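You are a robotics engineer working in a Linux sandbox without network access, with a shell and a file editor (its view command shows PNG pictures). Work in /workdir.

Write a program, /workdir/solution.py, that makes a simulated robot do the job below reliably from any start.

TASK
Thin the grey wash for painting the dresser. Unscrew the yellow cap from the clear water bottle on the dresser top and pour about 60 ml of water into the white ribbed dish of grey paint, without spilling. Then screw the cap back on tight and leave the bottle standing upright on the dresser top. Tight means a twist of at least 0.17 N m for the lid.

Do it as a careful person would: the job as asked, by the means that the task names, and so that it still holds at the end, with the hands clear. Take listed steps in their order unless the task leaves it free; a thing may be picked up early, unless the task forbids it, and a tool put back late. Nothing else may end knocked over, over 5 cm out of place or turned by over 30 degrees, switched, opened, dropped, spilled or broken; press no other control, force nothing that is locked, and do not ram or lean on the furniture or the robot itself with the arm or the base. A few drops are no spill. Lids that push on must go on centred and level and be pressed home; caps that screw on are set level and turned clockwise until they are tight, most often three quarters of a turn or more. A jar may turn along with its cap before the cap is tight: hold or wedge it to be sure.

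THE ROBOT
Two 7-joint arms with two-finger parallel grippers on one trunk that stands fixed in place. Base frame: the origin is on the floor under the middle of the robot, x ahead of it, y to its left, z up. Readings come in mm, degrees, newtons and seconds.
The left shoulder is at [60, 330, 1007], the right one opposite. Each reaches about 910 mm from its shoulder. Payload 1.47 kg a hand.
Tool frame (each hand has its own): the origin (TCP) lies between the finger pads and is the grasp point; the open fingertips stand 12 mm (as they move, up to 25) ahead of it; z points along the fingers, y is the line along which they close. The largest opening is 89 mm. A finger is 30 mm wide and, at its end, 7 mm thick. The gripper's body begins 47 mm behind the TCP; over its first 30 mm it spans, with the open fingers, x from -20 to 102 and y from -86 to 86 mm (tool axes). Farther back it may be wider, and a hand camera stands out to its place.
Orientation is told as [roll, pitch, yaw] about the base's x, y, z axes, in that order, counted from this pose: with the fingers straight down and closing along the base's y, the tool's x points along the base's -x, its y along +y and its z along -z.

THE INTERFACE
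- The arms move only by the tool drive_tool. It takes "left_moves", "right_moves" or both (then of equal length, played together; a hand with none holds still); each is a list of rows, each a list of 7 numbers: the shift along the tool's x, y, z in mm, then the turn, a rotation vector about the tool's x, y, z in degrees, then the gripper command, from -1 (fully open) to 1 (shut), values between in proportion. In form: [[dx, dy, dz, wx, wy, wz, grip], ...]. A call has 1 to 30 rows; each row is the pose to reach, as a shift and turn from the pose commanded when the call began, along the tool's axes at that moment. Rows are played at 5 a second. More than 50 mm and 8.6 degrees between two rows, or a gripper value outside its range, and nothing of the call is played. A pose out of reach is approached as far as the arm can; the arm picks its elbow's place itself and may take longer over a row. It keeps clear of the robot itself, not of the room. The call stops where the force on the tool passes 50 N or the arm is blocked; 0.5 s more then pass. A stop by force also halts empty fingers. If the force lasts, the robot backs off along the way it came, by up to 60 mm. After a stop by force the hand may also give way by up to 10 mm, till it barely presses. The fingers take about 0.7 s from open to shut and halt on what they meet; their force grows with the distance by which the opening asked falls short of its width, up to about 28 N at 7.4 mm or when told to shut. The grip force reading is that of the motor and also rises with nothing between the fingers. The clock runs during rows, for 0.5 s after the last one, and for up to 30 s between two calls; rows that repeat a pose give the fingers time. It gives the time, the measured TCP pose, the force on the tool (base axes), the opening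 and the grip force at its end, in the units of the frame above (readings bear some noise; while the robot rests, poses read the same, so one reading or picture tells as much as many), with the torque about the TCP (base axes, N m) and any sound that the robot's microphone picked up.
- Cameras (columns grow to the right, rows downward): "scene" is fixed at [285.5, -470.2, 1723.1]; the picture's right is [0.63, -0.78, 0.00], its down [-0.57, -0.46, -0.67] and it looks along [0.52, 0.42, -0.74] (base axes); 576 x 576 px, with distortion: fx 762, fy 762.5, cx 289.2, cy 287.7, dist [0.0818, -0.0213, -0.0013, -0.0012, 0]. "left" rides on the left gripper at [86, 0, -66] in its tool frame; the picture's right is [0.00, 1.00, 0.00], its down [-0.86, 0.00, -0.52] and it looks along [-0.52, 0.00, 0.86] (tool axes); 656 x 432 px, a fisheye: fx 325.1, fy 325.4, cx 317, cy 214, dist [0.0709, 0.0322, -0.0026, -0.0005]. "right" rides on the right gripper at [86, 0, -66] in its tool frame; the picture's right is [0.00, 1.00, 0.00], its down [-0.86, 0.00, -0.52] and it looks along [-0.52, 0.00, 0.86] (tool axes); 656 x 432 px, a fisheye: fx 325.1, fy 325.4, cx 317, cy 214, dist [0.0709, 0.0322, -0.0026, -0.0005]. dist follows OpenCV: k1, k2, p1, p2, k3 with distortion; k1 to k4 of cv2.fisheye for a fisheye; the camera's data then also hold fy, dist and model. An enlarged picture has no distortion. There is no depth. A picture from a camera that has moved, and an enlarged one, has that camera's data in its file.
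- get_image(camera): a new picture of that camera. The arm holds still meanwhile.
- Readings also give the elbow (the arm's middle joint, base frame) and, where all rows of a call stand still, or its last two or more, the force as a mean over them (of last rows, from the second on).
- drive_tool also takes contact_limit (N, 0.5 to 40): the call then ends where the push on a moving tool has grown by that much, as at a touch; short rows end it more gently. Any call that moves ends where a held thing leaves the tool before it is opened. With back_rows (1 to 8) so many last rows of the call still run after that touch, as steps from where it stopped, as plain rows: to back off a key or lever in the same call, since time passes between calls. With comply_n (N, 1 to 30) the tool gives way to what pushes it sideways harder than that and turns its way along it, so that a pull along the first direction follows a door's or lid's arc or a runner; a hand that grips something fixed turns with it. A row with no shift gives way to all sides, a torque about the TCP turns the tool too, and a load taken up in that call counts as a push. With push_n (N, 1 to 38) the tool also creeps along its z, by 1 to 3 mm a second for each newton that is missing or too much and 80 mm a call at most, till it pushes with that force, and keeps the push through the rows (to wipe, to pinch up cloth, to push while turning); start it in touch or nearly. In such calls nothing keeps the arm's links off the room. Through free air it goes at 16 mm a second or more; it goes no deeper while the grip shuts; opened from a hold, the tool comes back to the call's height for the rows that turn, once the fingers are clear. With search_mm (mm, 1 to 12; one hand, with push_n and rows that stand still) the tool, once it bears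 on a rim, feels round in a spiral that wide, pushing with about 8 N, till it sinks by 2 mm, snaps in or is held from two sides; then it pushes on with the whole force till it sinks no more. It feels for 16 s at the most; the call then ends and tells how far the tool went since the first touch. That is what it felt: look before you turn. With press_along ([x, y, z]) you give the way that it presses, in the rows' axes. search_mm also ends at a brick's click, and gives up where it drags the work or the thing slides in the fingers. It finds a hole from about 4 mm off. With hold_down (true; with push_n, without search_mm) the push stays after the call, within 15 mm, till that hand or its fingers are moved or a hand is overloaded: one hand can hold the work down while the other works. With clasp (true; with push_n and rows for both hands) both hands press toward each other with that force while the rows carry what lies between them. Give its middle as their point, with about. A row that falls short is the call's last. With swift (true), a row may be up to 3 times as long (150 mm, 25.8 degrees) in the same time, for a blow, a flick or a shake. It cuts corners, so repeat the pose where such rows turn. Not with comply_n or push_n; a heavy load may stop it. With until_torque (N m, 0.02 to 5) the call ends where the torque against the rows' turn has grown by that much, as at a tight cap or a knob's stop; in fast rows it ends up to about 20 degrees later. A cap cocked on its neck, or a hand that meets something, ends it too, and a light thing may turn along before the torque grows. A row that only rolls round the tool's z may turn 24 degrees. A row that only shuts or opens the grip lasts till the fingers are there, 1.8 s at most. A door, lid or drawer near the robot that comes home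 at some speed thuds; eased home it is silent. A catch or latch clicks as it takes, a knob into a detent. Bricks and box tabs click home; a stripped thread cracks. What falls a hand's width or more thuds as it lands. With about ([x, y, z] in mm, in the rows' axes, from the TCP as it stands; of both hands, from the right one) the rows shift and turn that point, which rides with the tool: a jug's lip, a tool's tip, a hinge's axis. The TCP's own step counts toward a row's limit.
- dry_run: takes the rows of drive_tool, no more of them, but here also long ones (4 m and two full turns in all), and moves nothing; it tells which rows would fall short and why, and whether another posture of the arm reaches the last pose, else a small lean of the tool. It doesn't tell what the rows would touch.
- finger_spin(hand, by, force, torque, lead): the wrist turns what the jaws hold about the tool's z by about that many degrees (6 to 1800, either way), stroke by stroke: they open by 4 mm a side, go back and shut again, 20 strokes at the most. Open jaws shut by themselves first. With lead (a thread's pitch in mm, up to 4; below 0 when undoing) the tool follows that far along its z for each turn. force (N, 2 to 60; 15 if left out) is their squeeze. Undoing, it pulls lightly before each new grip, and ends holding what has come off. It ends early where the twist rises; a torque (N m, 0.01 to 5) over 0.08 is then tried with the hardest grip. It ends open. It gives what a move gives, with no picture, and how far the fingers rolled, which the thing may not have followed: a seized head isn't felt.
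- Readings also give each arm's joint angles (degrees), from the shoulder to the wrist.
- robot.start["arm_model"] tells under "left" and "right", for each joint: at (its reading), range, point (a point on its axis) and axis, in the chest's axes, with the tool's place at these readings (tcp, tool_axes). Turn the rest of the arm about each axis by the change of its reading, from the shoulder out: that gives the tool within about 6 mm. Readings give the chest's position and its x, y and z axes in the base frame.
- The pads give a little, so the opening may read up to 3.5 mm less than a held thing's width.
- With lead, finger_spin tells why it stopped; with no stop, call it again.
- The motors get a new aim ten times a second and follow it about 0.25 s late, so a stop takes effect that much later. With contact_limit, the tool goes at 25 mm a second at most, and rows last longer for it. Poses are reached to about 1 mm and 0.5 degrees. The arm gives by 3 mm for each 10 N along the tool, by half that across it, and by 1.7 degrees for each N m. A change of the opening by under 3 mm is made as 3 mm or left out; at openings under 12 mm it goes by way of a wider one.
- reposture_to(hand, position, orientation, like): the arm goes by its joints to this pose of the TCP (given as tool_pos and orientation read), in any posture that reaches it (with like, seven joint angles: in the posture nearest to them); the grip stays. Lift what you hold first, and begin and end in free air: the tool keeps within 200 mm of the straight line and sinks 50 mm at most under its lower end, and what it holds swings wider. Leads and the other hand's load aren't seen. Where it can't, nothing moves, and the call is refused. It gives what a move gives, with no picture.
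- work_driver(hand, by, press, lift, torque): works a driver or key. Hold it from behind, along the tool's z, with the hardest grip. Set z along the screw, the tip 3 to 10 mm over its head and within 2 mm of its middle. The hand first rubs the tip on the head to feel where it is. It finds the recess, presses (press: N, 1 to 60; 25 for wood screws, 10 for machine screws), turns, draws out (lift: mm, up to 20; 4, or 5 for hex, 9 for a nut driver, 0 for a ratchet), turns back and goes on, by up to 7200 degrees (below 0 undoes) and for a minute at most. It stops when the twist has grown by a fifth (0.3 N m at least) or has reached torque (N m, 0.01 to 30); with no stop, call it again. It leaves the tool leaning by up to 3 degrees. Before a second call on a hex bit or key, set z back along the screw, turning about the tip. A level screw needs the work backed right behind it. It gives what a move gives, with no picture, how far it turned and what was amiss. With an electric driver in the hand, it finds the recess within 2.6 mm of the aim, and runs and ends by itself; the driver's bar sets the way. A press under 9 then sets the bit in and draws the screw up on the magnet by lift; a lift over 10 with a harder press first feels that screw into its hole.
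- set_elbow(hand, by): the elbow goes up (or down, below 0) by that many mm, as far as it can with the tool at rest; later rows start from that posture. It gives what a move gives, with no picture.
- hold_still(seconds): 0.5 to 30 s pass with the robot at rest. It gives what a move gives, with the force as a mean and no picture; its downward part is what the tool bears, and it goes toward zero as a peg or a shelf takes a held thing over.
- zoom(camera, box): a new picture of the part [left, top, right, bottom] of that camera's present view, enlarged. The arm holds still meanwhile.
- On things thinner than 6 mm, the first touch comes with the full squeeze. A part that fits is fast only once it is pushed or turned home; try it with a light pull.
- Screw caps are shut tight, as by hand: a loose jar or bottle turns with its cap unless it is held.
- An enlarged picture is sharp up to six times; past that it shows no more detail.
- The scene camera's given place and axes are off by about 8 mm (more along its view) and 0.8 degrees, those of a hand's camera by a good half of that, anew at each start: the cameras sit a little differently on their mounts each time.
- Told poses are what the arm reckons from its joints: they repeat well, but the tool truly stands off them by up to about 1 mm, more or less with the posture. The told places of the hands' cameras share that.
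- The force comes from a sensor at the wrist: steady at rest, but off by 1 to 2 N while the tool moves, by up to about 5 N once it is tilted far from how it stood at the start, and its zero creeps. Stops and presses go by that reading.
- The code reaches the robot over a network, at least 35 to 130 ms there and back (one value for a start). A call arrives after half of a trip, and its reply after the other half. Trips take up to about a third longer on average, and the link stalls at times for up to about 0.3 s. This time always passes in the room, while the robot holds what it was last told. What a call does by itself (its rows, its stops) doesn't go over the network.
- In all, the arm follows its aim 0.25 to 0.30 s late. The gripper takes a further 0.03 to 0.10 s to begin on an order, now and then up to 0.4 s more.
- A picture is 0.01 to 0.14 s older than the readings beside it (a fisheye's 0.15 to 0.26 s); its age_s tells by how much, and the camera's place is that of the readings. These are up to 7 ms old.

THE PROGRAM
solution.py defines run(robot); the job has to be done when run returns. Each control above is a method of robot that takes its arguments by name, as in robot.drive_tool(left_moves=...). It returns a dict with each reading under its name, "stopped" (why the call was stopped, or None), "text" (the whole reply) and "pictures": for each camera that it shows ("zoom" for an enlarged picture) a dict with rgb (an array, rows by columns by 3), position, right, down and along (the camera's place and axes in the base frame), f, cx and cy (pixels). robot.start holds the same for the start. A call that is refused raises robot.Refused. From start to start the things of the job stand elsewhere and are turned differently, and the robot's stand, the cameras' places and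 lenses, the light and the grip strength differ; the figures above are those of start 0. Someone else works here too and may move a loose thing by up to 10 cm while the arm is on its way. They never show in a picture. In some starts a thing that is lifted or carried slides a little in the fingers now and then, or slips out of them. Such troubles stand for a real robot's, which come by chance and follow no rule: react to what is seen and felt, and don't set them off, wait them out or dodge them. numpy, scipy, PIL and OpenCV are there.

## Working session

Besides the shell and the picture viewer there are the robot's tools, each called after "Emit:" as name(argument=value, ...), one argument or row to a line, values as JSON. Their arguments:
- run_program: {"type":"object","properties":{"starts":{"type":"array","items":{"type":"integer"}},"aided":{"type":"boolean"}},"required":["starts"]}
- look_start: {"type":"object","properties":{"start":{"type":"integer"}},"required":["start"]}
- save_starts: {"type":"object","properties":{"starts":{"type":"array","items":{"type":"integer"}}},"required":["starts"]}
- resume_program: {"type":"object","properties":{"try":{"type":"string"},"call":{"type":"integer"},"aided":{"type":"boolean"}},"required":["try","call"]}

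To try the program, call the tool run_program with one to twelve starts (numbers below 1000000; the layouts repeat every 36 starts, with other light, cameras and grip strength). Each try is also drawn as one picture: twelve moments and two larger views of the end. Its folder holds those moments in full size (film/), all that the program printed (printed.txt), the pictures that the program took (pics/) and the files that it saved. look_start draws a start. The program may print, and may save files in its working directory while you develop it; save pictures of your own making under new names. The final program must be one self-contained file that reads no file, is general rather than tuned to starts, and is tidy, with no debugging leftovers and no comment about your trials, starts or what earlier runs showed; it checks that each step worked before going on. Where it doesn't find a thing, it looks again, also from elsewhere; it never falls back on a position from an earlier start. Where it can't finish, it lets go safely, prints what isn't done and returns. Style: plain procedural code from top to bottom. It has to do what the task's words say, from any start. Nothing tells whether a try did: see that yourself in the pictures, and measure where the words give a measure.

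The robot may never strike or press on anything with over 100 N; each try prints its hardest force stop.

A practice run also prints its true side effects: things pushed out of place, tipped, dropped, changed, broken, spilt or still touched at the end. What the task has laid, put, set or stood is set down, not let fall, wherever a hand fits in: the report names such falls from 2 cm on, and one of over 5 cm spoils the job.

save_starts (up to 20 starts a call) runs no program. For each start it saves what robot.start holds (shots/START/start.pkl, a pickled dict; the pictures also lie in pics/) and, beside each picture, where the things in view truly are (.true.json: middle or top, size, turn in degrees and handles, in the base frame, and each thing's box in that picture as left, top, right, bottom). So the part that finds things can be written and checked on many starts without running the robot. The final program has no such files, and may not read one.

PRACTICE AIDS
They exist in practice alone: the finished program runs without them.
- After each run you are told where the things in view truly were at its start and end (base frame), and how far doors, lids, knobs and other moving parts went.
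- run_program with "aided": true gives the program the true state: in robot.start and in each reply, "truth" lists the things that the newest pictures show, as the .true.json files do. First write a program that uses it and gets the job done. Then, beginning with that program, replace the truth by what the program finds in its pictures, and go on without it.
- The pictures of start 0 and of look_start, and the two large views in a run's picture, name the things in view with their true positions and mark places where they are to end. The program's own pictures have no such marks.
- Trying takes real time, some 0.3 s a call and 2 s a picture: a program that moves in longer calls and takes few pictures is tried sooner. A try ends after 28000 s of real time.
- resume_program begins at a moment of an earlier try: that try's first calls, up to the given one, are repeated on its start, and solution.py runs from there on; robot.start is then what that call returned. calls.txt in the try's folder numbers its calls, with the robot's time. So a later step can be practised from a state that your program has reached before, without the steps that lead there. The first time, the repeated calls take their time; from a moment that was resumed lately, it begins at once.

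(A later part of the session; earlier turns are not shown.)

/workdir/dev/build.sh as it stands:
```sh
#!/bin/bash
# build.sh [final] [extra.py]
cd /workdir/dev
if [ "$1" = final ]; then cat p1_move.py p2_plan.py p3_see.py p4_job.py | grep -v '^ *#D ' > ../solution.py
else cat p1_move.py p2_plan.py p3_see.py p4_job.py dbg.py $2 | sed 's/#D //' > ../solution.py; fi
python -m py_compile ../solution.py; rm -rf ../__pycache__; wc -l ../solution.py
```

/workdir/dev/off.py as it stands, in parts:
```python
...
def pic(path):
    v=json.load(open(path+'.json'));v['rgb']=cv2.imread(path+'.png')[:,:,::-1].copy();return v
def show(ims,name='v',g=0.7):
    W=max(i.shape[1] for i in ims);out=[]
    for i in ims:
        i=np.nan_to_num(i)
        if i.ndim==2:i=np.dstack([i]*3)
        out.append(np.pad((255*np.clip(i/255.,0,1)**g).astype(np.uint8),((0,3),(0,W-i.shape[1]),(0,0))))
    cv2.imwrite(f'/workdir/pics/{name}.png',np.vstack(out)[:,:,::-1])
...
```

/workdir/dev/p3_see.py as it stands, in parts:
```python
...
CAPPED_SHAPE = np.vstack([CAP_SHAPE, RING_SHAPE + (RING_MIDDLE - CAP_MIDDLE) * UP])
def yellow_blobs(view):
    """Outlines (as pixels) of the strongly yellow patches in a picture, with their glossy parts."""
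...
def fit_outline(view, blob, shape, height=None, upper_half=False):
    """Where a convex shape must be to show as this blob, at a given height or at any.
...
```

```bash
cd /workdir/dev; ./build.sh final; cp ../solution.py final_v5.py; awk 'length>120{print FILENAME": "FNR}' ../solution.py; grep -n "#D\|note(\|open(\|truth\|lid()" ../solution.py; python -m pyflakes ../solution.py 2>&1 | head; python - <<'EOF'
import ast,re
s=open('/workdir/solution.py').read()
t=ast.parse(s)
names=[n.name for n in t.body if isinstance(n,(ast.FunctionDef,ast.ClassDef))]+[x.id for n in t.body if isinstance(n,ast.Assign) for tt in n.targets for x in ast.walk(tt) if isinstance(x,ast.Name)]
print([n for n in names if len(re.findall(r'\b'+n+r'\b',s))<2])
EOF
grep -n "#" ../solution.py
```

```text
1505 ../solution.py
python3.13: No module named pyflakes
[]
61:# ---------------------------------------------------------------- poses and moves
215:# ---------------------------------------------------------------- reach and clearance
489:# ---------------------------------------------------------------- pictures
823:# ---------------------------------------------------------------- taking the bottle
1033:# ---------------------------------------------------------------- the cap
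1212:# ---------------------------------------------------------------- pouring
1418:# ---------------------------------------------------------------- the job
```

Emit:
run_program(
  starts=[144,145,146,147,148,149,150,151,152,153,154,155],
  aided=false,
)

```text
start 144: the program ran to its end; ended at 323 s after 243 calls; force stops 0; side effects: none; picture: runs/048_start144/film.png
truly, at the start (base frame, mm): water bottle middle [652.0, -143.0, 964.0], turned -75.0 degrees; paint dish middle [829.0, -141.0, 888.0], turned -178.0 degrees; lid middle [652.0, -143.0, 1063.0], turned -75.0 degrees
truly, at the end (base frame, mm): water bottle middle [642.0, -221.0, 964.0], turned -85.0 degrees; paint dish middle [829.0, -141.0, 888.0], turned -178.0 degrees; lid middle [642.0, -221.0, 1063.0], turned -79.0 degrees
truly, parts that move: long drawer slides from 0 (shut) to 300 (open) mm: 0 at the start, 0 to 0 on the way, 0 at the end; keepsake box lid turns from 0 (shut) to 100 (open) degrees: -0 at the start, -0 to -0 on the way, -0 at the end
Poured about 60 ml.
The cap is on and tight.

start 145: the program ran to its end; ended at 357 s after 260 calls; force stops 0; side effects: none; picture: runs/048_start145/film.png
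truly, at the start (base frame, mm): water bottle middle [821.0, -13.0, 964.0], turned 99.0 degrees; paint dish middle [644.0, 18.0, 888.0], turned 49.0 degrees
truly, at the end (base frame, mm): water bottle middle [599.0, -124.0, 964.0], turned 79.0 degrees; paint dish middle [644.0, 18.0, 888.0], turned 49.0 degrees; lid middle [599.0, -124.0, 1063.0], turned 85.0 degrees
truly, parts that move: long drawer slides from 0 (shut) to 300 (open) mm: 0 at the start, 0 to 0 on the way, 0 at the end; keepsake box lid turns from 0 (shut) to 100 (open) degrees: -0 at the start, -0 to -0 on the way, -0 at the end
Poured about 60 ml.
The cap is on and tight.

start 146: the program ran to its end; ended at 353 s after 242 calls; force stops 0; side effects: none; picture: runs/048_start146/film.png
truly, at the start (base frame, mm): water bottle middle [593.0, 273.0, 964.0], turned 79.0 degrees; paint dish middle [883.0, 175.0, 888.0], turned 154.0 degrees; lid middle [593.0, 273.0, 1063.0], turned 79.0 degrees
truly, at the end (base frame, mm): water bottle middle [584.0, -61.0, 964.0], turned 62.0 degrees; paint dish middle [883.0, 175.0, 888.0], turned 154.0 degrees; lid middle [584.0, -61.0, 1063.0], turned 66.0 degrees
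truly, parts that move: long drawer slides from 0 (shut) to 300 (open) mm: 0 at the start, 0 to 0 on the way, 0 at the end; keepsake box lid turns from 0 (shut) to 100 (open) degrees: -0 at the start, -0 to -0 on the way, -0 at the end
Poured about 64 ml.
The cap is on and tight.

start 147: the program ran to its end; ended at 591 s after 470 calls; force stops 0; side effects: none; picture: runs/048_start147/film.png
truly, at the start (base frame, mm): water bottle middle [713.0, -70.0, 964.0], turned 89.0 degrees; paint dish middle [703.0, -217.0, 888.0], turned -6.0 degrees; lid middle [713.0, -70.0, 1063.0], turned 89.0 degrees
truly, at the end (base frame, mm): water bottle middle [580.0, -202.0, 964.0], turned 70.0 degrees; paint dish middle [703.0, -217.0, 888.0], turned -6.0 degrees; lid middle [580.0, -202.0, 1063.0], turned 77.0 degrees; paint brush middle [509.0, -350.0, 871.0], turned -90.0 degrees
truly, parts that move: long drawer slides from 0 (shut) to 300 (open) mm: 0 at the start, 0 to 0 on the way, 0 at the end; keepsake box lid turns from 0 (shut) to 100 (open) degrees: -0 at the start, -0 to -0 on the way, -0 at the end
Trouble with bringing the bottle to both hands: the bottle no longer stands between the fingers.
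The bottle is not where it was; looking again.
The bottle is not where it was; looking again.
The bottle is not where it was; looking again.
The bottle is not where it was; looking again.
The bottle is not where it was; looking again.
Trouble with taking the bottle: the bottle could not be gripped.
The bottle is not where it was; looking again.
The bottle is not where it was; looking again.
The bottle is not where it was; looking again.
Poured about 59 ml.
The cap is on and tight.

start 148: the program ran to its end; ended at 334 s after 243 calls; force stops 0; side effects: none; picture: runs/048_start148/film.png
truly, at the start (base frame, mm): water bottle middle [554.0, 110.0, 964.0], turned -138.0 degrees; paint dish middle [582.0, -20.0, 888.0], turned -28.0 degrees; lid middle [554.0, 110.0, 1063.0], turned -138.0 degrees
truly, at the end (base frame, mm): water bottle middle [553.0, 114.0, 964.0], turned -130.0 degrees; paint dish middle [582.0, -20.0, 888.0], turned -28.0 degrees; lid middle [553.0, 114.0, 1063.0], turned -123.0 degrees; paint brush middle [625.0, -300.0, 871.0], turned -90.0 degrees
truly, parts that move: long drawer slides from 0 (shut) to 300 (open) mm: 0 at the start, 0 to 0 on the way, 0 at the end
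Poured about 59 ml.
The cap is on and tight.

start 149: the program ran to its end; ended at 332 s after 257 calls; force stops 0; side effects: none; picture: runs/048_start149/film.png
truly, at the start (base frame, mm): water bottle middle [689.0, -61.0, 964.0], turned -55.0 degrees; paint dish middle [548.0, -13.0, 888.0], turned 14.0 degrees; lid middle [689.0, -61.0, 1063.0], turned -55.0 degrees
truly, at the end (base frame, mm): water bottle middle [509.0, -164.0, 964.0], turned -84.0 degrees; paint dish middle [548.0, -13.0, 888.0], turned 14.0 degrees; lid middle [509.0, -164.0, 1063.0], turned -76.0 degrees; paint brush middle [610.0, -260.0, 871.0], turned -90.0 degrees
truly, parts that move: long drawer slides from 0 (shut) to 300 (open) mm: 0 at the start, 0 to 0 on the way, 0 at the end; keepsake box lid turns from 0 (shut) to 100 (open) degrees: -0 at the start, -0 to -0 on the way, -0 at the end
The bottle has slid in the fingers.
Poured about 61 ml.
The cap is on and tight.

start 150: the program ran to its end; ended at 388 s after 296 calls; force stops 0; side effects: none; picture: runs/048_start150/film.png
truly, at the start (base frame, mm): water bottle middle [588.0, 388.0, 964.0], turned -88.0 degrees; paint dish middle [538.0, 151.0, 888.0], turned 38.0 degrees; lid middle [588.0, 388.0, 1063.0], turned -88.0 degrees
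truly, at the end (base frame, mm): water bottle middle [528.0, 324.0, 964.0], turned -65.0 degrees; paint dish middle [538.0, 151.0, 888.0], turned 38.0 degrees; lid middle [528.0, 324.0, 1063.0], turned -50.0 degrees; paint brush middle [610.0, -122.0, 871.0], turned -90.0 degrees
truly, parts that move: long drawer slides from 0 (shut) to 300 (open) mm: 0 at the start, 0 to 0 on the way, 0 at the end; left small drawer slides from 0 (shut) to 300 (open) mm: 0 at the start, 0 to 0 on the way, 0 at the end; lamp knob turns from 0 (shut) to 90 (open) degrees: 0 at the start, 0 to 0 on the way, 0 at the end
The dish is not where it was; looking again.
Poured about 61 ml.
The cap is on and tight.

start 151: the program ran to its end; ended at 322 s after 253 calls; force stops 0; side effects: none; picture: runs/048_start151/film.png
truly, at the start (base frame, mm): water bottle middle [504.0, 386.0, 964.0], turned 177.0 degrees; paint dish middle [722.0, 16.0, 888.0], turned 69.0 degrees; lid middle [504.0, 386.0, 1063.0], turned 177.0 degrees; paint brush middle [560.0, -125.0, 871.0], turned -90.0 degrees; dinner candle middle [740.0, 534.0, 1089.0], turned -90.0 degrees; dinner candle middle [693.0, 666.0, 1089.0], turned -90.0 degrees
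truly, at the end (base frame, mm): water bottle middle [612.0, 104.0, 964.0], turned 175.0 degrees; paint dish middle [722.0, 16.0, 888.0], turned 69.0 degrees; lid middle [612.0, 104.0, 1063.0], turned -180.0 degrees; paint brush middle [560.0, -125.0, 871.0], turned -90.0 degrees
truly, parts that move: long drawer slides from 0 (shut) to 300 (open) mm: 0 at the start, 0 to 0 on the way, 0 at the end; left small drawer slides from 0 (shut) to 300 (open) mm: 0 at the start, 0 to 0 on the way, 0 at the end; keepsake box lid turns from 0 (shut) to 100 (open) degrees: -0 at the start, -0 to -0 on the way, -0 at the end
Poured about 62 ml.
The cap is on and tight.

start 152: the program ran to its end; ended at 324 s after 250 calls; force stops 0; side effects: none; picture: runs/048_start152/film.png
truly, at the start (base frame, mm): water bottle middle [583.0, 192.0, 964.0], turned 21.0 degrees; paint dish middle [772.0, -43.0, 888.0], turned -132.0 degrees; lid middle [583.0, 192.0, 1063.0], turned 21.0 degrees
truly, at the end (base frame, mm): water bottle middle [585.0, 192.0, 964.0], turned 22.0 degrees; paint dish middle [772.0, -43.0, 888.0], turned -132.0 degrees; lid middle [585.0, 192.0, 1063.0], turned 29.0 degrees; paint brush middle [610.0, -160.0, 871.0], turned -90.0 degrees
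truly, parts that move: long drawer slides from 0 (shut) to 300 (open) mm: 0 at the start, 0 to 0 on the way, 0 at the end
Poured about 61 ml.
The cap is on and tight.

start 153: the program ran to its end; ended at 351 s after 283 calls; force stops 0; side effects: none; picture: runs/048_start153/film.png
truly, at the start (base frame, mm): water bottle middle [704.0, 145.0, 964.0], turned 136.0 degrees; paint dish middle [741.0, -228.0, 888.0], turned 40.0 degrees; lid middle [704.0, 145.0, 1063.0], turned 136.0 degrees
truly, at the end (base frame, mm): water bottle middle [622.0, -205.0, 964.0], turned 125.0 degrees; paint dish middle [741.0, -228.0, 888.0], turned 40.0 degrees; lid middle [622.0, -205.0, 1063.0], turned 130.0 degrees
truly, parts that move: long drawer slides from 0 (shut) to 300 (open) mm: 0 at the start, 0 to 0 on the way, 0 at the end; keepsake box lid turns from 0 (shut) to 100 (open) degrees: -0 at the start, -0 to -0 on the way, -0 at the end; kettle switch turns from 0 (shut) to 14 (open) degrees: 0 at the start, 0 to 0 on the way, 0 at the end; kettle lid turns from 0 (shut) to 82 (open) degrees: -0 at the start, -0 to -0 on the way, -0 at the end
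The bottle has slid in the fingers.
The bottle has slid in the fingers.
The bottle has slid in the fingers.
Poured about 59 ml.
The cap is on and tight.

start 154: the program ran to its end; ended at 327 s after 237 calls; force stops 0; side effects: none; picture: runs/048_start154/film.png
truly, at the start (base frame, mm): water bottle middle [573.0, 229.0, 964.0], turned 133.0 degrees; paint dish middle [540.0, -40.0, 888.0], turned 123.0 degrees; lid middle [573.0, 229.0, 1063.0], turned 133.0 degrees
truly, at the end (base frame, mm): water bottle middle [573.0, 230.0, 964.0], turned 134.0 degrees; paint dish middle [540.0, -40.0, 888.0], turned 123.0 degrees; lid middle [573.0, 230.0, 1063.0], turned 140.0 degrees
truly, parts that move: long drawer slides from 0 (shut) to 300 (open) mm: 0 at the start, 0 to 0 on the way, 0 at the end
Poured about 59 ml.
The cap is on and tight.

start 155: the program ran to its end; ended at 411 s after 282 calls; force stops 0; side effects: none; picture: runs/048_start155/film.png
truly, at the start (base frame, mm): water bottle middle [730.0, -48.0, 964.0], turned 15.0 degrees; paint dish middle [562.0, 44.0, 888.0], turned 116.0 degrees; lid middle [730.0, -48.0, 1063.0], turned 15.0 degrees; paint brush middle [516.0, -300.0, 871.0], turned -90.0 degrees
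truly, at the end (base frame, mm): water bottle middle [544.0, -123.0, 964.0], turned 5.0 degrees; paint dish middle [562.0, 44.0, 888.0], turned 116.0 degrees; lid middle [544.0, -123.0, 1063.0], turned 7.0 degrees; paint brush middle [516.0, -300.0, 871.0], turned -90.0 degrees
truly, parts that move: long drawer slides from 0 (shut) to 300 (open) mm: 0 at the start, 0 to 0 on the way, 0 at the end; keepsake box lid turns from 0 (shut) to 100 (open) degrees: -0 at the start, -0 to -0 on the way, -0 at the end
The bottle has slid in the fingers.
Poured about 59 ml.
The cap is on and tight.
```

```bash
cd /workdir/dev; cat d13.py; python d13.py 048; cat ../runs/048_start147/calls.txt | sed -n '1,130p' | awk '{printf "%s:%s:%s  ", $1,$2,substr($4,1,5)}'; ls ../runs/048_start147 ../runs/048_start147/pics | head -150
```

```text
# pour check from pictures of the free-standing bottle (hand 30 mm over the grip), before and after
exec(open('off.py').read())
H=np.arange(134,62,-0.25)
def strip(v,capped):
    sh,h=(CAPPED_SHAPE,CAP_MIDDLE) if capped else (RING_SHAPE,RING_MIDDLE)
    fits=[fit_outline(v,b,sh) for b in yellow_blobs(v) if not b.cut and b.area>500]
    fits=[f for f in fits if f[1]<0.8 and abs(f[0][2]-863-h)<15]
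    if not fits: return None
    c=min(fits,key=lambda f:f[1])[0]
    pts=c+30.5*arc(v,c,np.arange(-40,40.1,1.0))+(H[:,None,None]-h)*UP
    return np.nan_to_num(sample(v,v['rgb'],pts))
ims=[]
for d in sorted(glob.glob(f'/workdir/runs/{sys.argv[1]}*')):
    V=[(f,json.load(open(f[:-4]+'.json'))) for f in sorted(glob.glob(d+'/pics/*.png')) if '/000_' not in f and 'scene' not in f]
    tilted=[i for i,(f,v) in enumerate(V) if abs(v['right'][2])>0.6]
    hand=V[tilted[0]][0].split('_')[-1]
    S=[(i,f) for i,(f,v) in enumerate(V) if f.endswith(hand) and abs(v['right'][2])<0.03 and abs(v['along'][2]+0.52)<0.04 and abs(v['position'][2]-863-226)<2.5]
    pair=[]
    for seq,capped in (([f for i,f in S if i<tilted[0]][::-1],True),([f for i,f in S if i>tilted[-1]],False)):
        for f in seq:
            s=strip(pic(f[:-4]),capped)
            if s is not None: pair.append(s);break
    if len(pair)<2: print(d,'no pair');continue
    im=np.hstack(pair);im=np.clip((im-np.percentile(im,3))/(np.percentile(im,97)-np.percentile(im,3))*255,0,255)
    im=cv2.resize(im,None,fx=1.6,fy=1.6)
    for h in range(65,134,5):
        y=int((134-h)/0.25*1.6);im[y,124:136]=[255,0,0]
        if h%10==0: cv2.putText(im,str(h),(137,y+4),0,0.4,(255,255,0))
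    cv2.putText(im,d.split('start')[-1],(3,14),0,0.55,(0,255,0),2)
    ims.append(np.pad(im,((0,0),(0,4),(0,0))))
while len(ims)%6: ims.append(ims[0]*0)
show([np.hstack(ims[i:i+6]) for i in range(0,len(ims),6)],g=0.9)
1:1.7:drive  2:1.8:get_i  3:1.9:get_i  4:2.0:get_i  5:5.8:repos  6:7.8:drive  7:8.9:hold_  8:9.0:get_i  9:10.5:drive  10:11.5:hold_  11:11.6:get_i  12:13.1:drive  13:13.9:drive  14:15.0:hold_  15:15.1:get_i  16:17.2:drive  17:18.3:hold_  18:18.4:get_i  19:20.5:drive  20:21.6:hold_  21:21.6:get_i  22:22.8:hold_  23:22.8:get_i  24:23.7:drive  25:24.9:drive  26:26.0:hold_  27:26.1:get_i  28:27.4:drive  29:28.6:hold_  30:29.8:drive  31:31.6:drive  32:32.8:drive  33:34.8:drive  34:34.9:get_i  35:36.1:drive  36:37.3:hold_  37:45.3:drive  38:46.5:hold_  39:48.6:drive  40:49.9:drive  41:51.1:drive  42:52.1:drive  43:53.2:hold_  44:53.3:get_i  45:55.0:drive  46:56.0:hold_  47:56.1:get_i  48:57.8:drive  49:58.9:hold_  50:59.0:get_i  51:59.8:drive  52:60.6:drive  53:62.3:drive  54:64.3:drive  55:67.2:repos  56:68.1:drive  57:68.2:get_i  58:68.2:get_i  59:68.3:get_i  60:72.0:repos  61:74.0:drive  62:75.1:hold_  63:75.2:get_i  64:76.1:drive  65:77.5:drive  66:78.6:hold_  67:78.7:get_i  68:80.1:drive  69:81.2:hold_  70:81.3:get_i  71:82.2:drive  72:83.4:drive  73:84.5:hold_  74:84.6:get_i  75:85.7:drive  76:87.1:drive  77:88.3:drive  78:90.0:drive  79:92.2:drive  80:95.2:repos  81:96.0:drive  82:96.1:get_i  83:96.2:get_i  84:96.2:get_i  85:100.0:repos  86:102.8:drive  87:103.9:hold_  88:104.0:get_i  89:105.7:drive  90:107.1:drive  91:108.2:hold_  92:108.3:get_i  93:109.7:drive  94:110.8:hold_  95:110.9:get_i  96:111.8:drive  97:113.0:drive  98:114.1:hold_  99:114.2:get_i  100:115.2:drive  101:116.7:drive  102:117.9:drive  103:119.5:drive  104:121.8:drive  105:124.7:repos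  106:125.6:drive  107:125.7:get_i  108:125.8:get_i  109:125.9:get_i  110:129.6:repos  111:132.4:drive  112:133.5:hold_  113:133.6:get_i  114:135.2:drive  115:136.7:drive  116:137.8:hold_  117:137.8:get_i  118:139.3:drive  119:140.4:hold_  120:140.4:get_i  121:141.3:drive  122:142.6:drive  123:143.6:hold_  124:143.7:get_i  125:144.8:drive  126:146.3:drive  127:147.5:drive  128:149.1:drive  129:151.2:drive  130:154.1:repos  ../runs/048_start147:
calls.txt
film
film.png
pics
printed.txt
solution.py

../runs/048_start147/pics:
000_left.json
000_left.png
000_right.json
000_right.png
000_scene.json
000_scene.png
002_left.json
002_left.png
003_right.json
003_right.png
004_scene.json
004_scene.png
009_left.json
009_left.png
012_left.json
012_left.png
017_left.json
017_left.png
021_left.json
021_left.png
024_left.json
024_left.png
026_left.json
026_left.png
031_left.json
031_left.png
039_right.json
039_right.png
052_left.json
052_left.png
055_left.json
055_left.png
059_left.json
059_left.png
068_left.json
068_left.png
069_right.json
069_right.png
070_scene.json
070_scene.png
075_left.json
075_left.png
079_left.json
079_left.png
083_left.json
083_left.png
087_left.json
087_left.png
097_left.json
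097_left.png
098_right.json
098_right.png
099_scene.json
099_scene.png
104_left.json
104_left.png
108_left.json
108_left.png
112_left.json
112_left.png
117_left.json
117_left.png
126_left.json
126_left.png
127_right.json
127_right.png
128_scene.json
128_scene.png
133_left.json
133_left.png
137_left.json
137_left.png
140_left.json
140_left.png
145_left.json
145_left.png
154_left.json
154_left.png
155_right.json
155_right.png
156_scene.json
156_scene.png
160_left.json
160_left.png
165_left.json
165_left.png
168_left.json
168_left.png
177_left.json
177_left.png
178_right.json
178_right.png
179_scene.json
179_scene.png
183_left.json
183_left.png
188_left.json
188_left.png
191_left.json
191_left.png
194_left.json
194_left.png
205_left.json
205_left.png
206_right.json
206_right.png
207_scene.json
207_scene.png
211_left.json
211_left.png
215_left.json
215_left.png
219_left.json
219_left.png
223_left.json
223_left.png
232_left.json
232_left.png
233_right.json
233_right.png
234_scene.json
234_scene.png
238_left.json
238_left.png
242_left.json
242_left.png
246_left.json
246_left.png
254_left.json
254_left.png
255_right.json
255_right.png
256_scene.json
256_scene.png
260_left.json
260_left.png
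264_left.json
264_left.png
267_left.json
267_left.png
271_left.json
```

View /workdir/runs/048_start147/film.png

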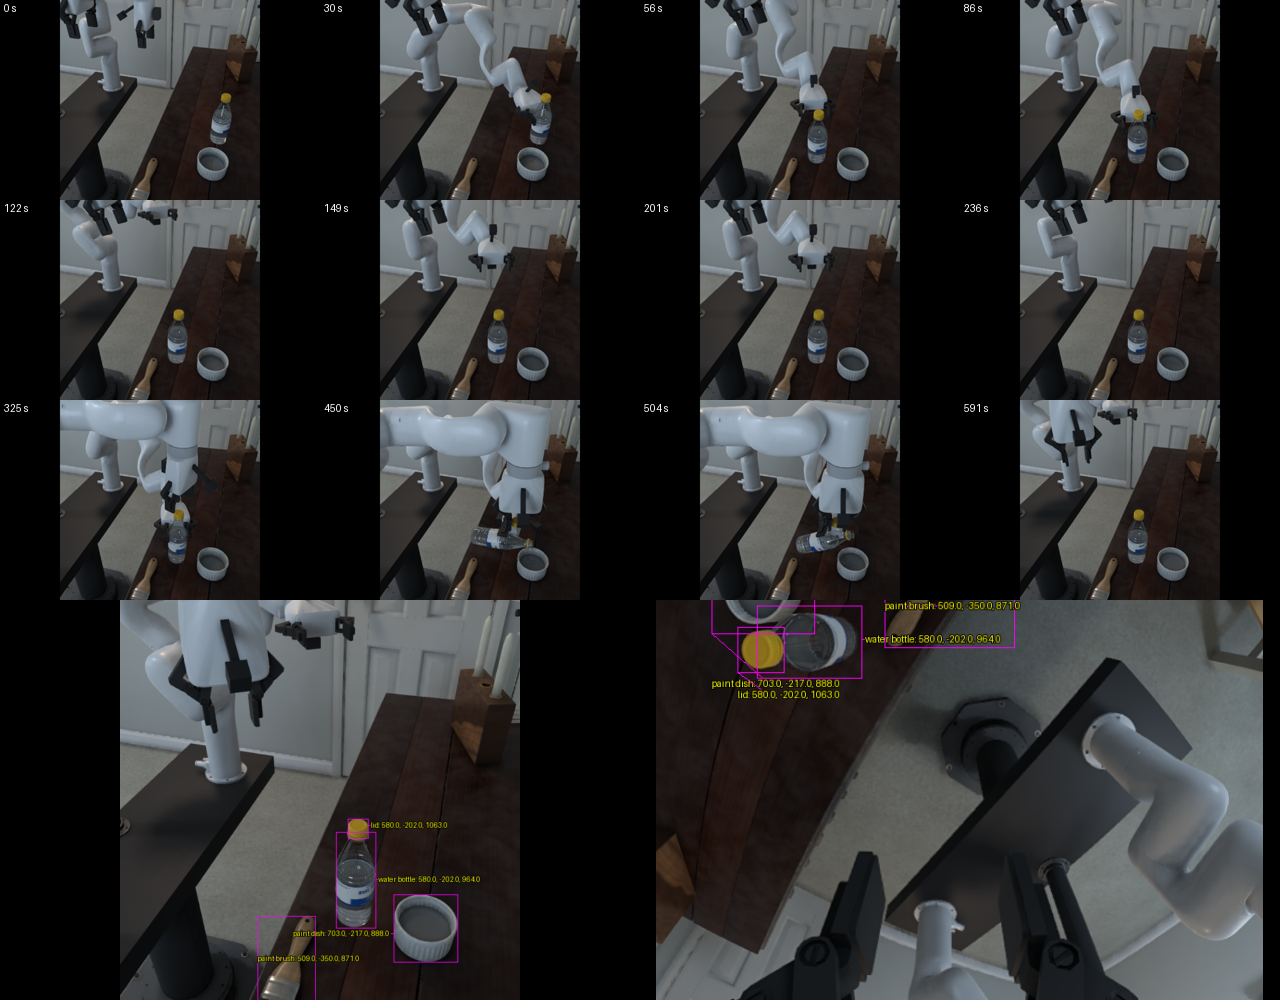

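```bash
cd /workdir/dev; cp ../pics/v.png ../pics/pour048.png; cat off.py; cat mont.py; P=../runs/048_start147/pics; python mont.py 3 500 $P/031_left.png $P/052_left.png $P/055_left.png $P/059_left.png $P/083_left.png $P/087_left.png
```

```text
import sys,pickle,json,glob
from cam import load,look
src=''.join(open(f'/workdir/dev/{p}.py').read() for p in ['p1_move','p2_plan','p3_see','p4_job'] if glob.glob(f'/workdir/dev/{p}.py'))
exec(src.replace('#D job.','job.'))
np.set_printoptions(precision=1,suppress=True,linewidth=200)
job.top=863.;job.slid=0
def pic(path):
    v=json.load(open(path+'.json'));v['rgb']=cv2.imread(path+'.png')[:,:,::-1].copy();return v
def show(ims,name='v',g=0.7):
    W=max(i.shape[1] for i in ims);out=[]
    for i in ims:
        i=np.nan_to_num(i)
        if i.ndim==2:i=np.dstack([i]*3)
        out.append(np.pad((255*np.clip(i/255.,0,1)**g).astype(np.uint8),((0,3),(0,W-i.shape[1]),(0,0))))
    cv2.imwrite(f'/workdir/pics/{name}.png',np.vstack(out)[:,:,::-1])
import re,os
def pour_pics(run):
    """(tilt, clock, path, rim) of the pour pictures in a run's log"""
    out=[];last=None;files=[f[:-4] for f in sorted(glob.glob(f'/workdir/runs/{run}/pics/*.png')) if '/000_' not in f]
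    for l in open(f'/workdir/runs/{run}/log.txt'):
        m=re.match(r'   pic (\d+) (\w+)',l)
        if m: last=files.pop(0)
        m=re.match(r'\[([\d.]+)\] T ([\d.]+) .*\[(.*)\]',l)
        if m: rim=np.array(m[3].split(),float);out.append((float(m[2]),float(m[1]),last,rim))
        m=re.match(r'\[([\d.]+)\] end',l)
        if m: out.append((0,float(m[1]),last,rim))
    return out
def run_pics(run):
    """call number -> picture path"""
    files=[f[:-4] for f in sorted(glob.glob(f'/workdir/runs/{run}/pics/*.png')) if '/000_' not in f]
    return dict(zip([int(m[1]) for m in (re.match(r'   pic (\d+)',l) for l in open(f'/workdir/runs/{run}/log.txt')) if m],files))
import sys,cv2,numpy as np
cols=int(sys.argv[1]);W=int(sys.argv[2]);ims=[]
for f in sys.argv[3:]:
    a=cv2.imread(f);H=W*432//656;s=min(W/a.shape[1],H/a.shape[0]);a=cv2.resize(a,None,fx=s,fy=s,interpolation=cv2.INTER_AREA)
    b=np.zeros((H,W,3),np.uint8);b[:a.shape[0],:a.shape[1]]=(255*(a/255.)**.7).astype(np.uint8)[:H,:W]
    cv2.putText(b,f.split('/')[-1][:-4],(3,14),0,.45,(0,255,0));ims.append(b)
while len(ims)%cols: ims.append(ims[0]*0)
cv2.imwrite('/workdir/pics/v.png',np.vstack([np.hstack(ims[i:i+cols]) for i in range(0,len(ims),cols)]))
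```

View /workdir/pics/v.png

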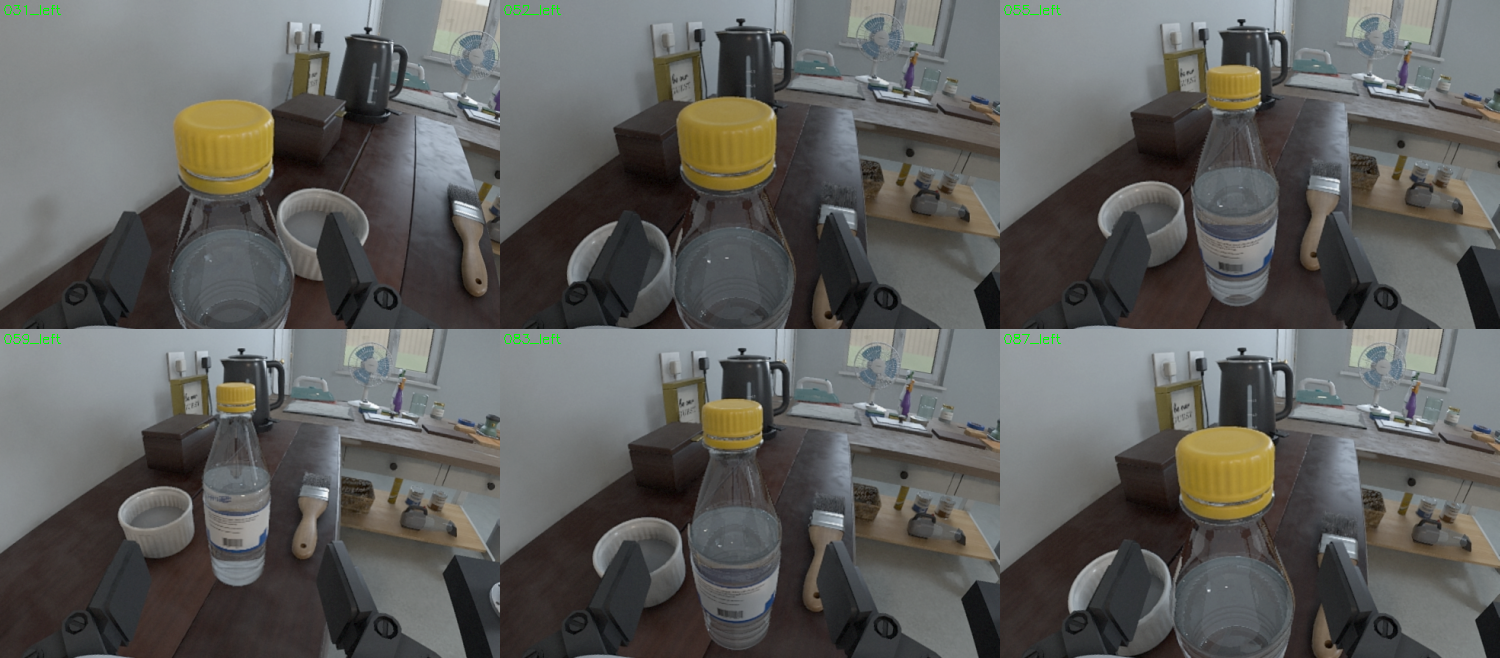

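View /workdir/pics/pour048.png

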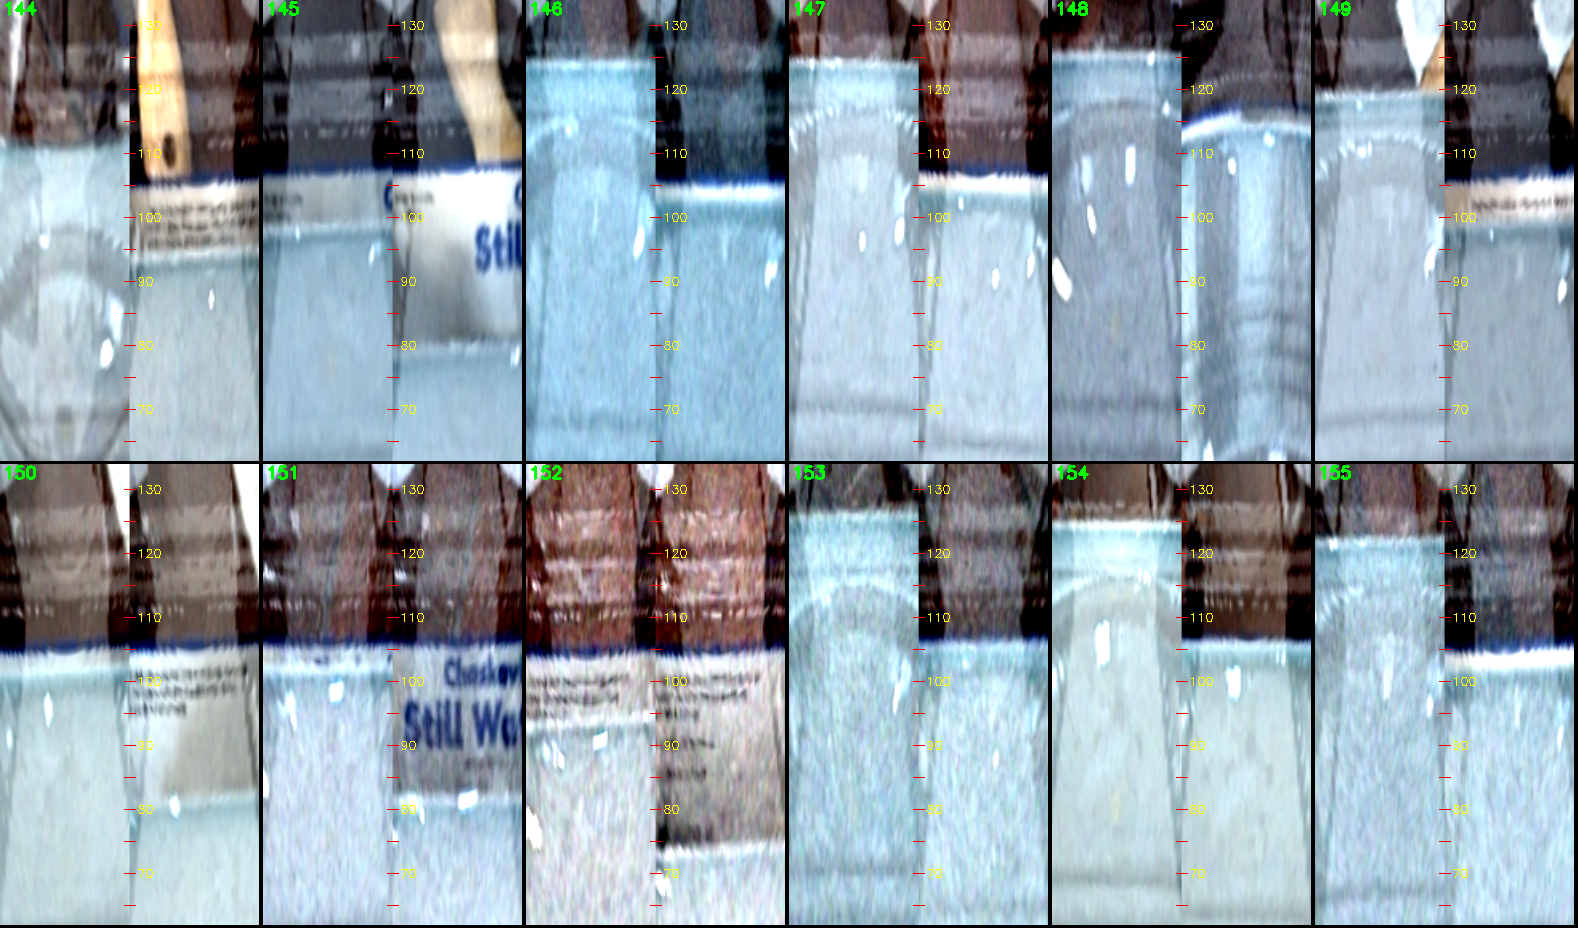

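```bash
cd /workdir/dev; cat > d14.py <<'EOF'
exec(open('off.py').read())
run=sys.argv[1]; ims=[]
for n in sys.argv[2:]:
    v=pic(f'/workdir/runs/{run}/pics/{n}')
    im=v['rgb'].copy()
    for b in yellow_blobs(v):
        if b.area>40:
            f=fit_outline(v,b,CAPPED_SHAPE)
            print(n,'area',round(b.area),'cut',b.cut,'filled',round(b.filled,2),f[0],round(f[1],2))
            cv2.polylines(im,[np.round(b.pixels).astype(np.int32)],True,(255,0,0),1)
    ims.append(cv2.resize(im[20:300,170:450],None,fx=1.4,fy=1.4))
while len(ims)%4: ims.append(ims[0]*0)
show([np.hstack(ims[i:i+4]) for i in range(0,len(ims),4)])
EOF
python d14.py 048_start147 052_left 055_left 059_left 083_left 087_left 165_left 168_left 271_left
```

```text
052_left area 1291 cut False filled 0.72 [ 662.1 -284.4 1062.9] 3.36
052_left area 13659 cut False filled 0.82 [ 585.5 -204.7 1059.1] 2.25
052_left area 43 cut False filled 1.04 [  261.9 -1241.8   884.3] 4.88
052_left area 303 cut False filled 0.9 [ 379.3 -580.1  854.2] 3.67
055_left area 3915 cut False filled 0.84 [ 585.5 -205.  1059.3] 2.12
055_left area 372 cut False filled 0.87 [ 399.4 -435.   906.6] 4.09
059_left area 1321 cut False filled 0.56 [ 603.9 -168.2 1067.9] 1.52
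059_left area 1695 cut False filled 0.93 [ 587.1 -209.6 1059.1] 0.17
059_left area 390 cut False filled 0.86 [ 391.6 -367.3  919.3] 4.1
083_left area 4470 cut False filled 0.93 [ 585.4 -203.9 1059.7] 0.23
083_left area 969 cut False filled 1.01 [ 622.8 -299.1 1047. ] 2.27
083_left area 336 cut False filled 0.89 [ 389.  -478.8  889.3] 4.1
087_left area 13484 cut False filled 0.82 [ 585.4 -204.4 1058.9] 2.23
087_left area 373 cut False filled 0.89 [ 405.1 -512.6  886.1] 3.49
165_left area 1345 cut False filled 0.56 [ 602.5 -168.9 1068.3] 1.53
165_left area 1775 cut False filled 0.93 [ 586.9 -208.7 1058.8] 0.14
165_left area 366 cut False filled 0.88 [ 387.9 -381.1  914.2] 4.18
168_left area 4690 cut False filled 0.83 [ 585.7 -204.8 1059.3] 2.01
168_left area 864 cut False filled 1.01 [ 628.6 -312.7 1044.7] 1.94
168_left area 360 cut False filled 0.86 [ 395.1 -462.1  896.9] 3.86
271_left area 13912 cut False filled 0.82 [ 585.6 -204.6 1058.9] 2.16
271_left area 356 cut False filled 0.89 [ 400.3 -527.3  879.2] 3.53
```

View /workdir/pics/v.png

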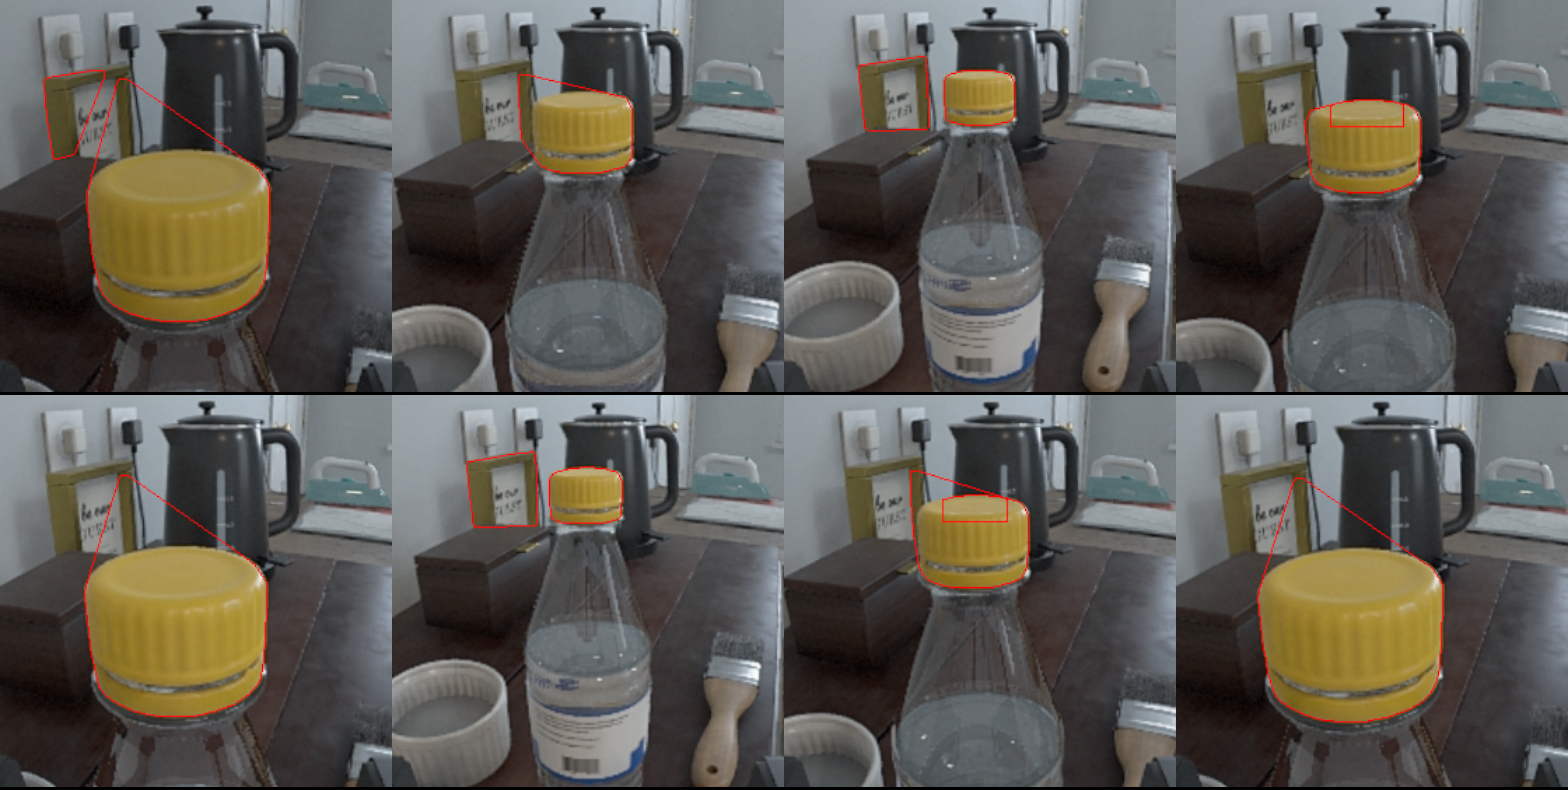

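```bash
cd /workdir/dev; cat > d15.py <<'EOF'
exec(open('off.py').read())
ims=[]
for f in sys.argv[1:]:
    v=pic('/workdir/runs/'+f)
    red, green, blue = np.moveaxis(cv2.GaussianBlur(v["rgb"].astype(np.float32), (0, 0), 0.8), -1, 0)
    strength = np.minimum(red, green) - blue
    hue = (green - blue) / np.maximum(red - blue, 1)
    purity = np.where((strength > 18) & (red > 0.92 * green), strength / np.maximum(red, 1), 0)
    s=np.s_[40:280,190:400]
    cm=lambda a,lo,hi: cv2.applyColorMap(np.clip((a[s]-lo)/(hi-lo)*255,0,255).astype(np.uint8),cv2.COLORMAP_TURBO)[:,:,::-1]*(purity[s]>0.2)[...,None]
    ims.append(cv2.resize(np.hstack([v['rgb'][s],cm(strength,0,120),cm(hue,0.6,1.1),cm(purity,0.2,0.9)]),None,fx=1.8,fy=1.8,interpolation=0))
    for p in ((90,258),(110,260),(130,262),(100,210),(150,300),(200,300),(200,245),(240,300)):
        print(p,v['rgb'][p],round(strength[p]),round(hue[p],2),round(purity[p],2))
show(ims,g=1)
EOF
python d15.py 048_start147/pics/052_left 048_start147/pics/055_left
```

```text
(90, 258) [46 39 16] 23 0.75 0.5
(110, 260) [49 40 17] 23 0.74 0.48
(130, 262) [42 36 13] 23 0.78 0.52
(100, 210) [50 44 19] 25 0.79 0.48
(150, 300) [122 100  42] 59 0.73 0.48
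(200, 300) [104  79  20] 59 0.7 0.57
(200, 245) [89 68 18] 50 0.7 0.57
(240, 300) [103  78  18] 60 0.7 0.58
(90, 258) [95 96 93] 3 1.25 0.0
(110, 260) [95 96 91] 6 1.07 0.0
(130, 262) [38 37 36] 1 0.28 0.0
(100, 210) [76 80 80] -4 -0.52 0.0
(150, 300) [33 35 38] -5 -2.45 0.0
(200, 300) [44 40 39] 1 0.17 0.0
(200, 245) [9 6 6] 0 0.12 0.0
(240, 300) [68 75 78] -10 -3.6 0.0
```

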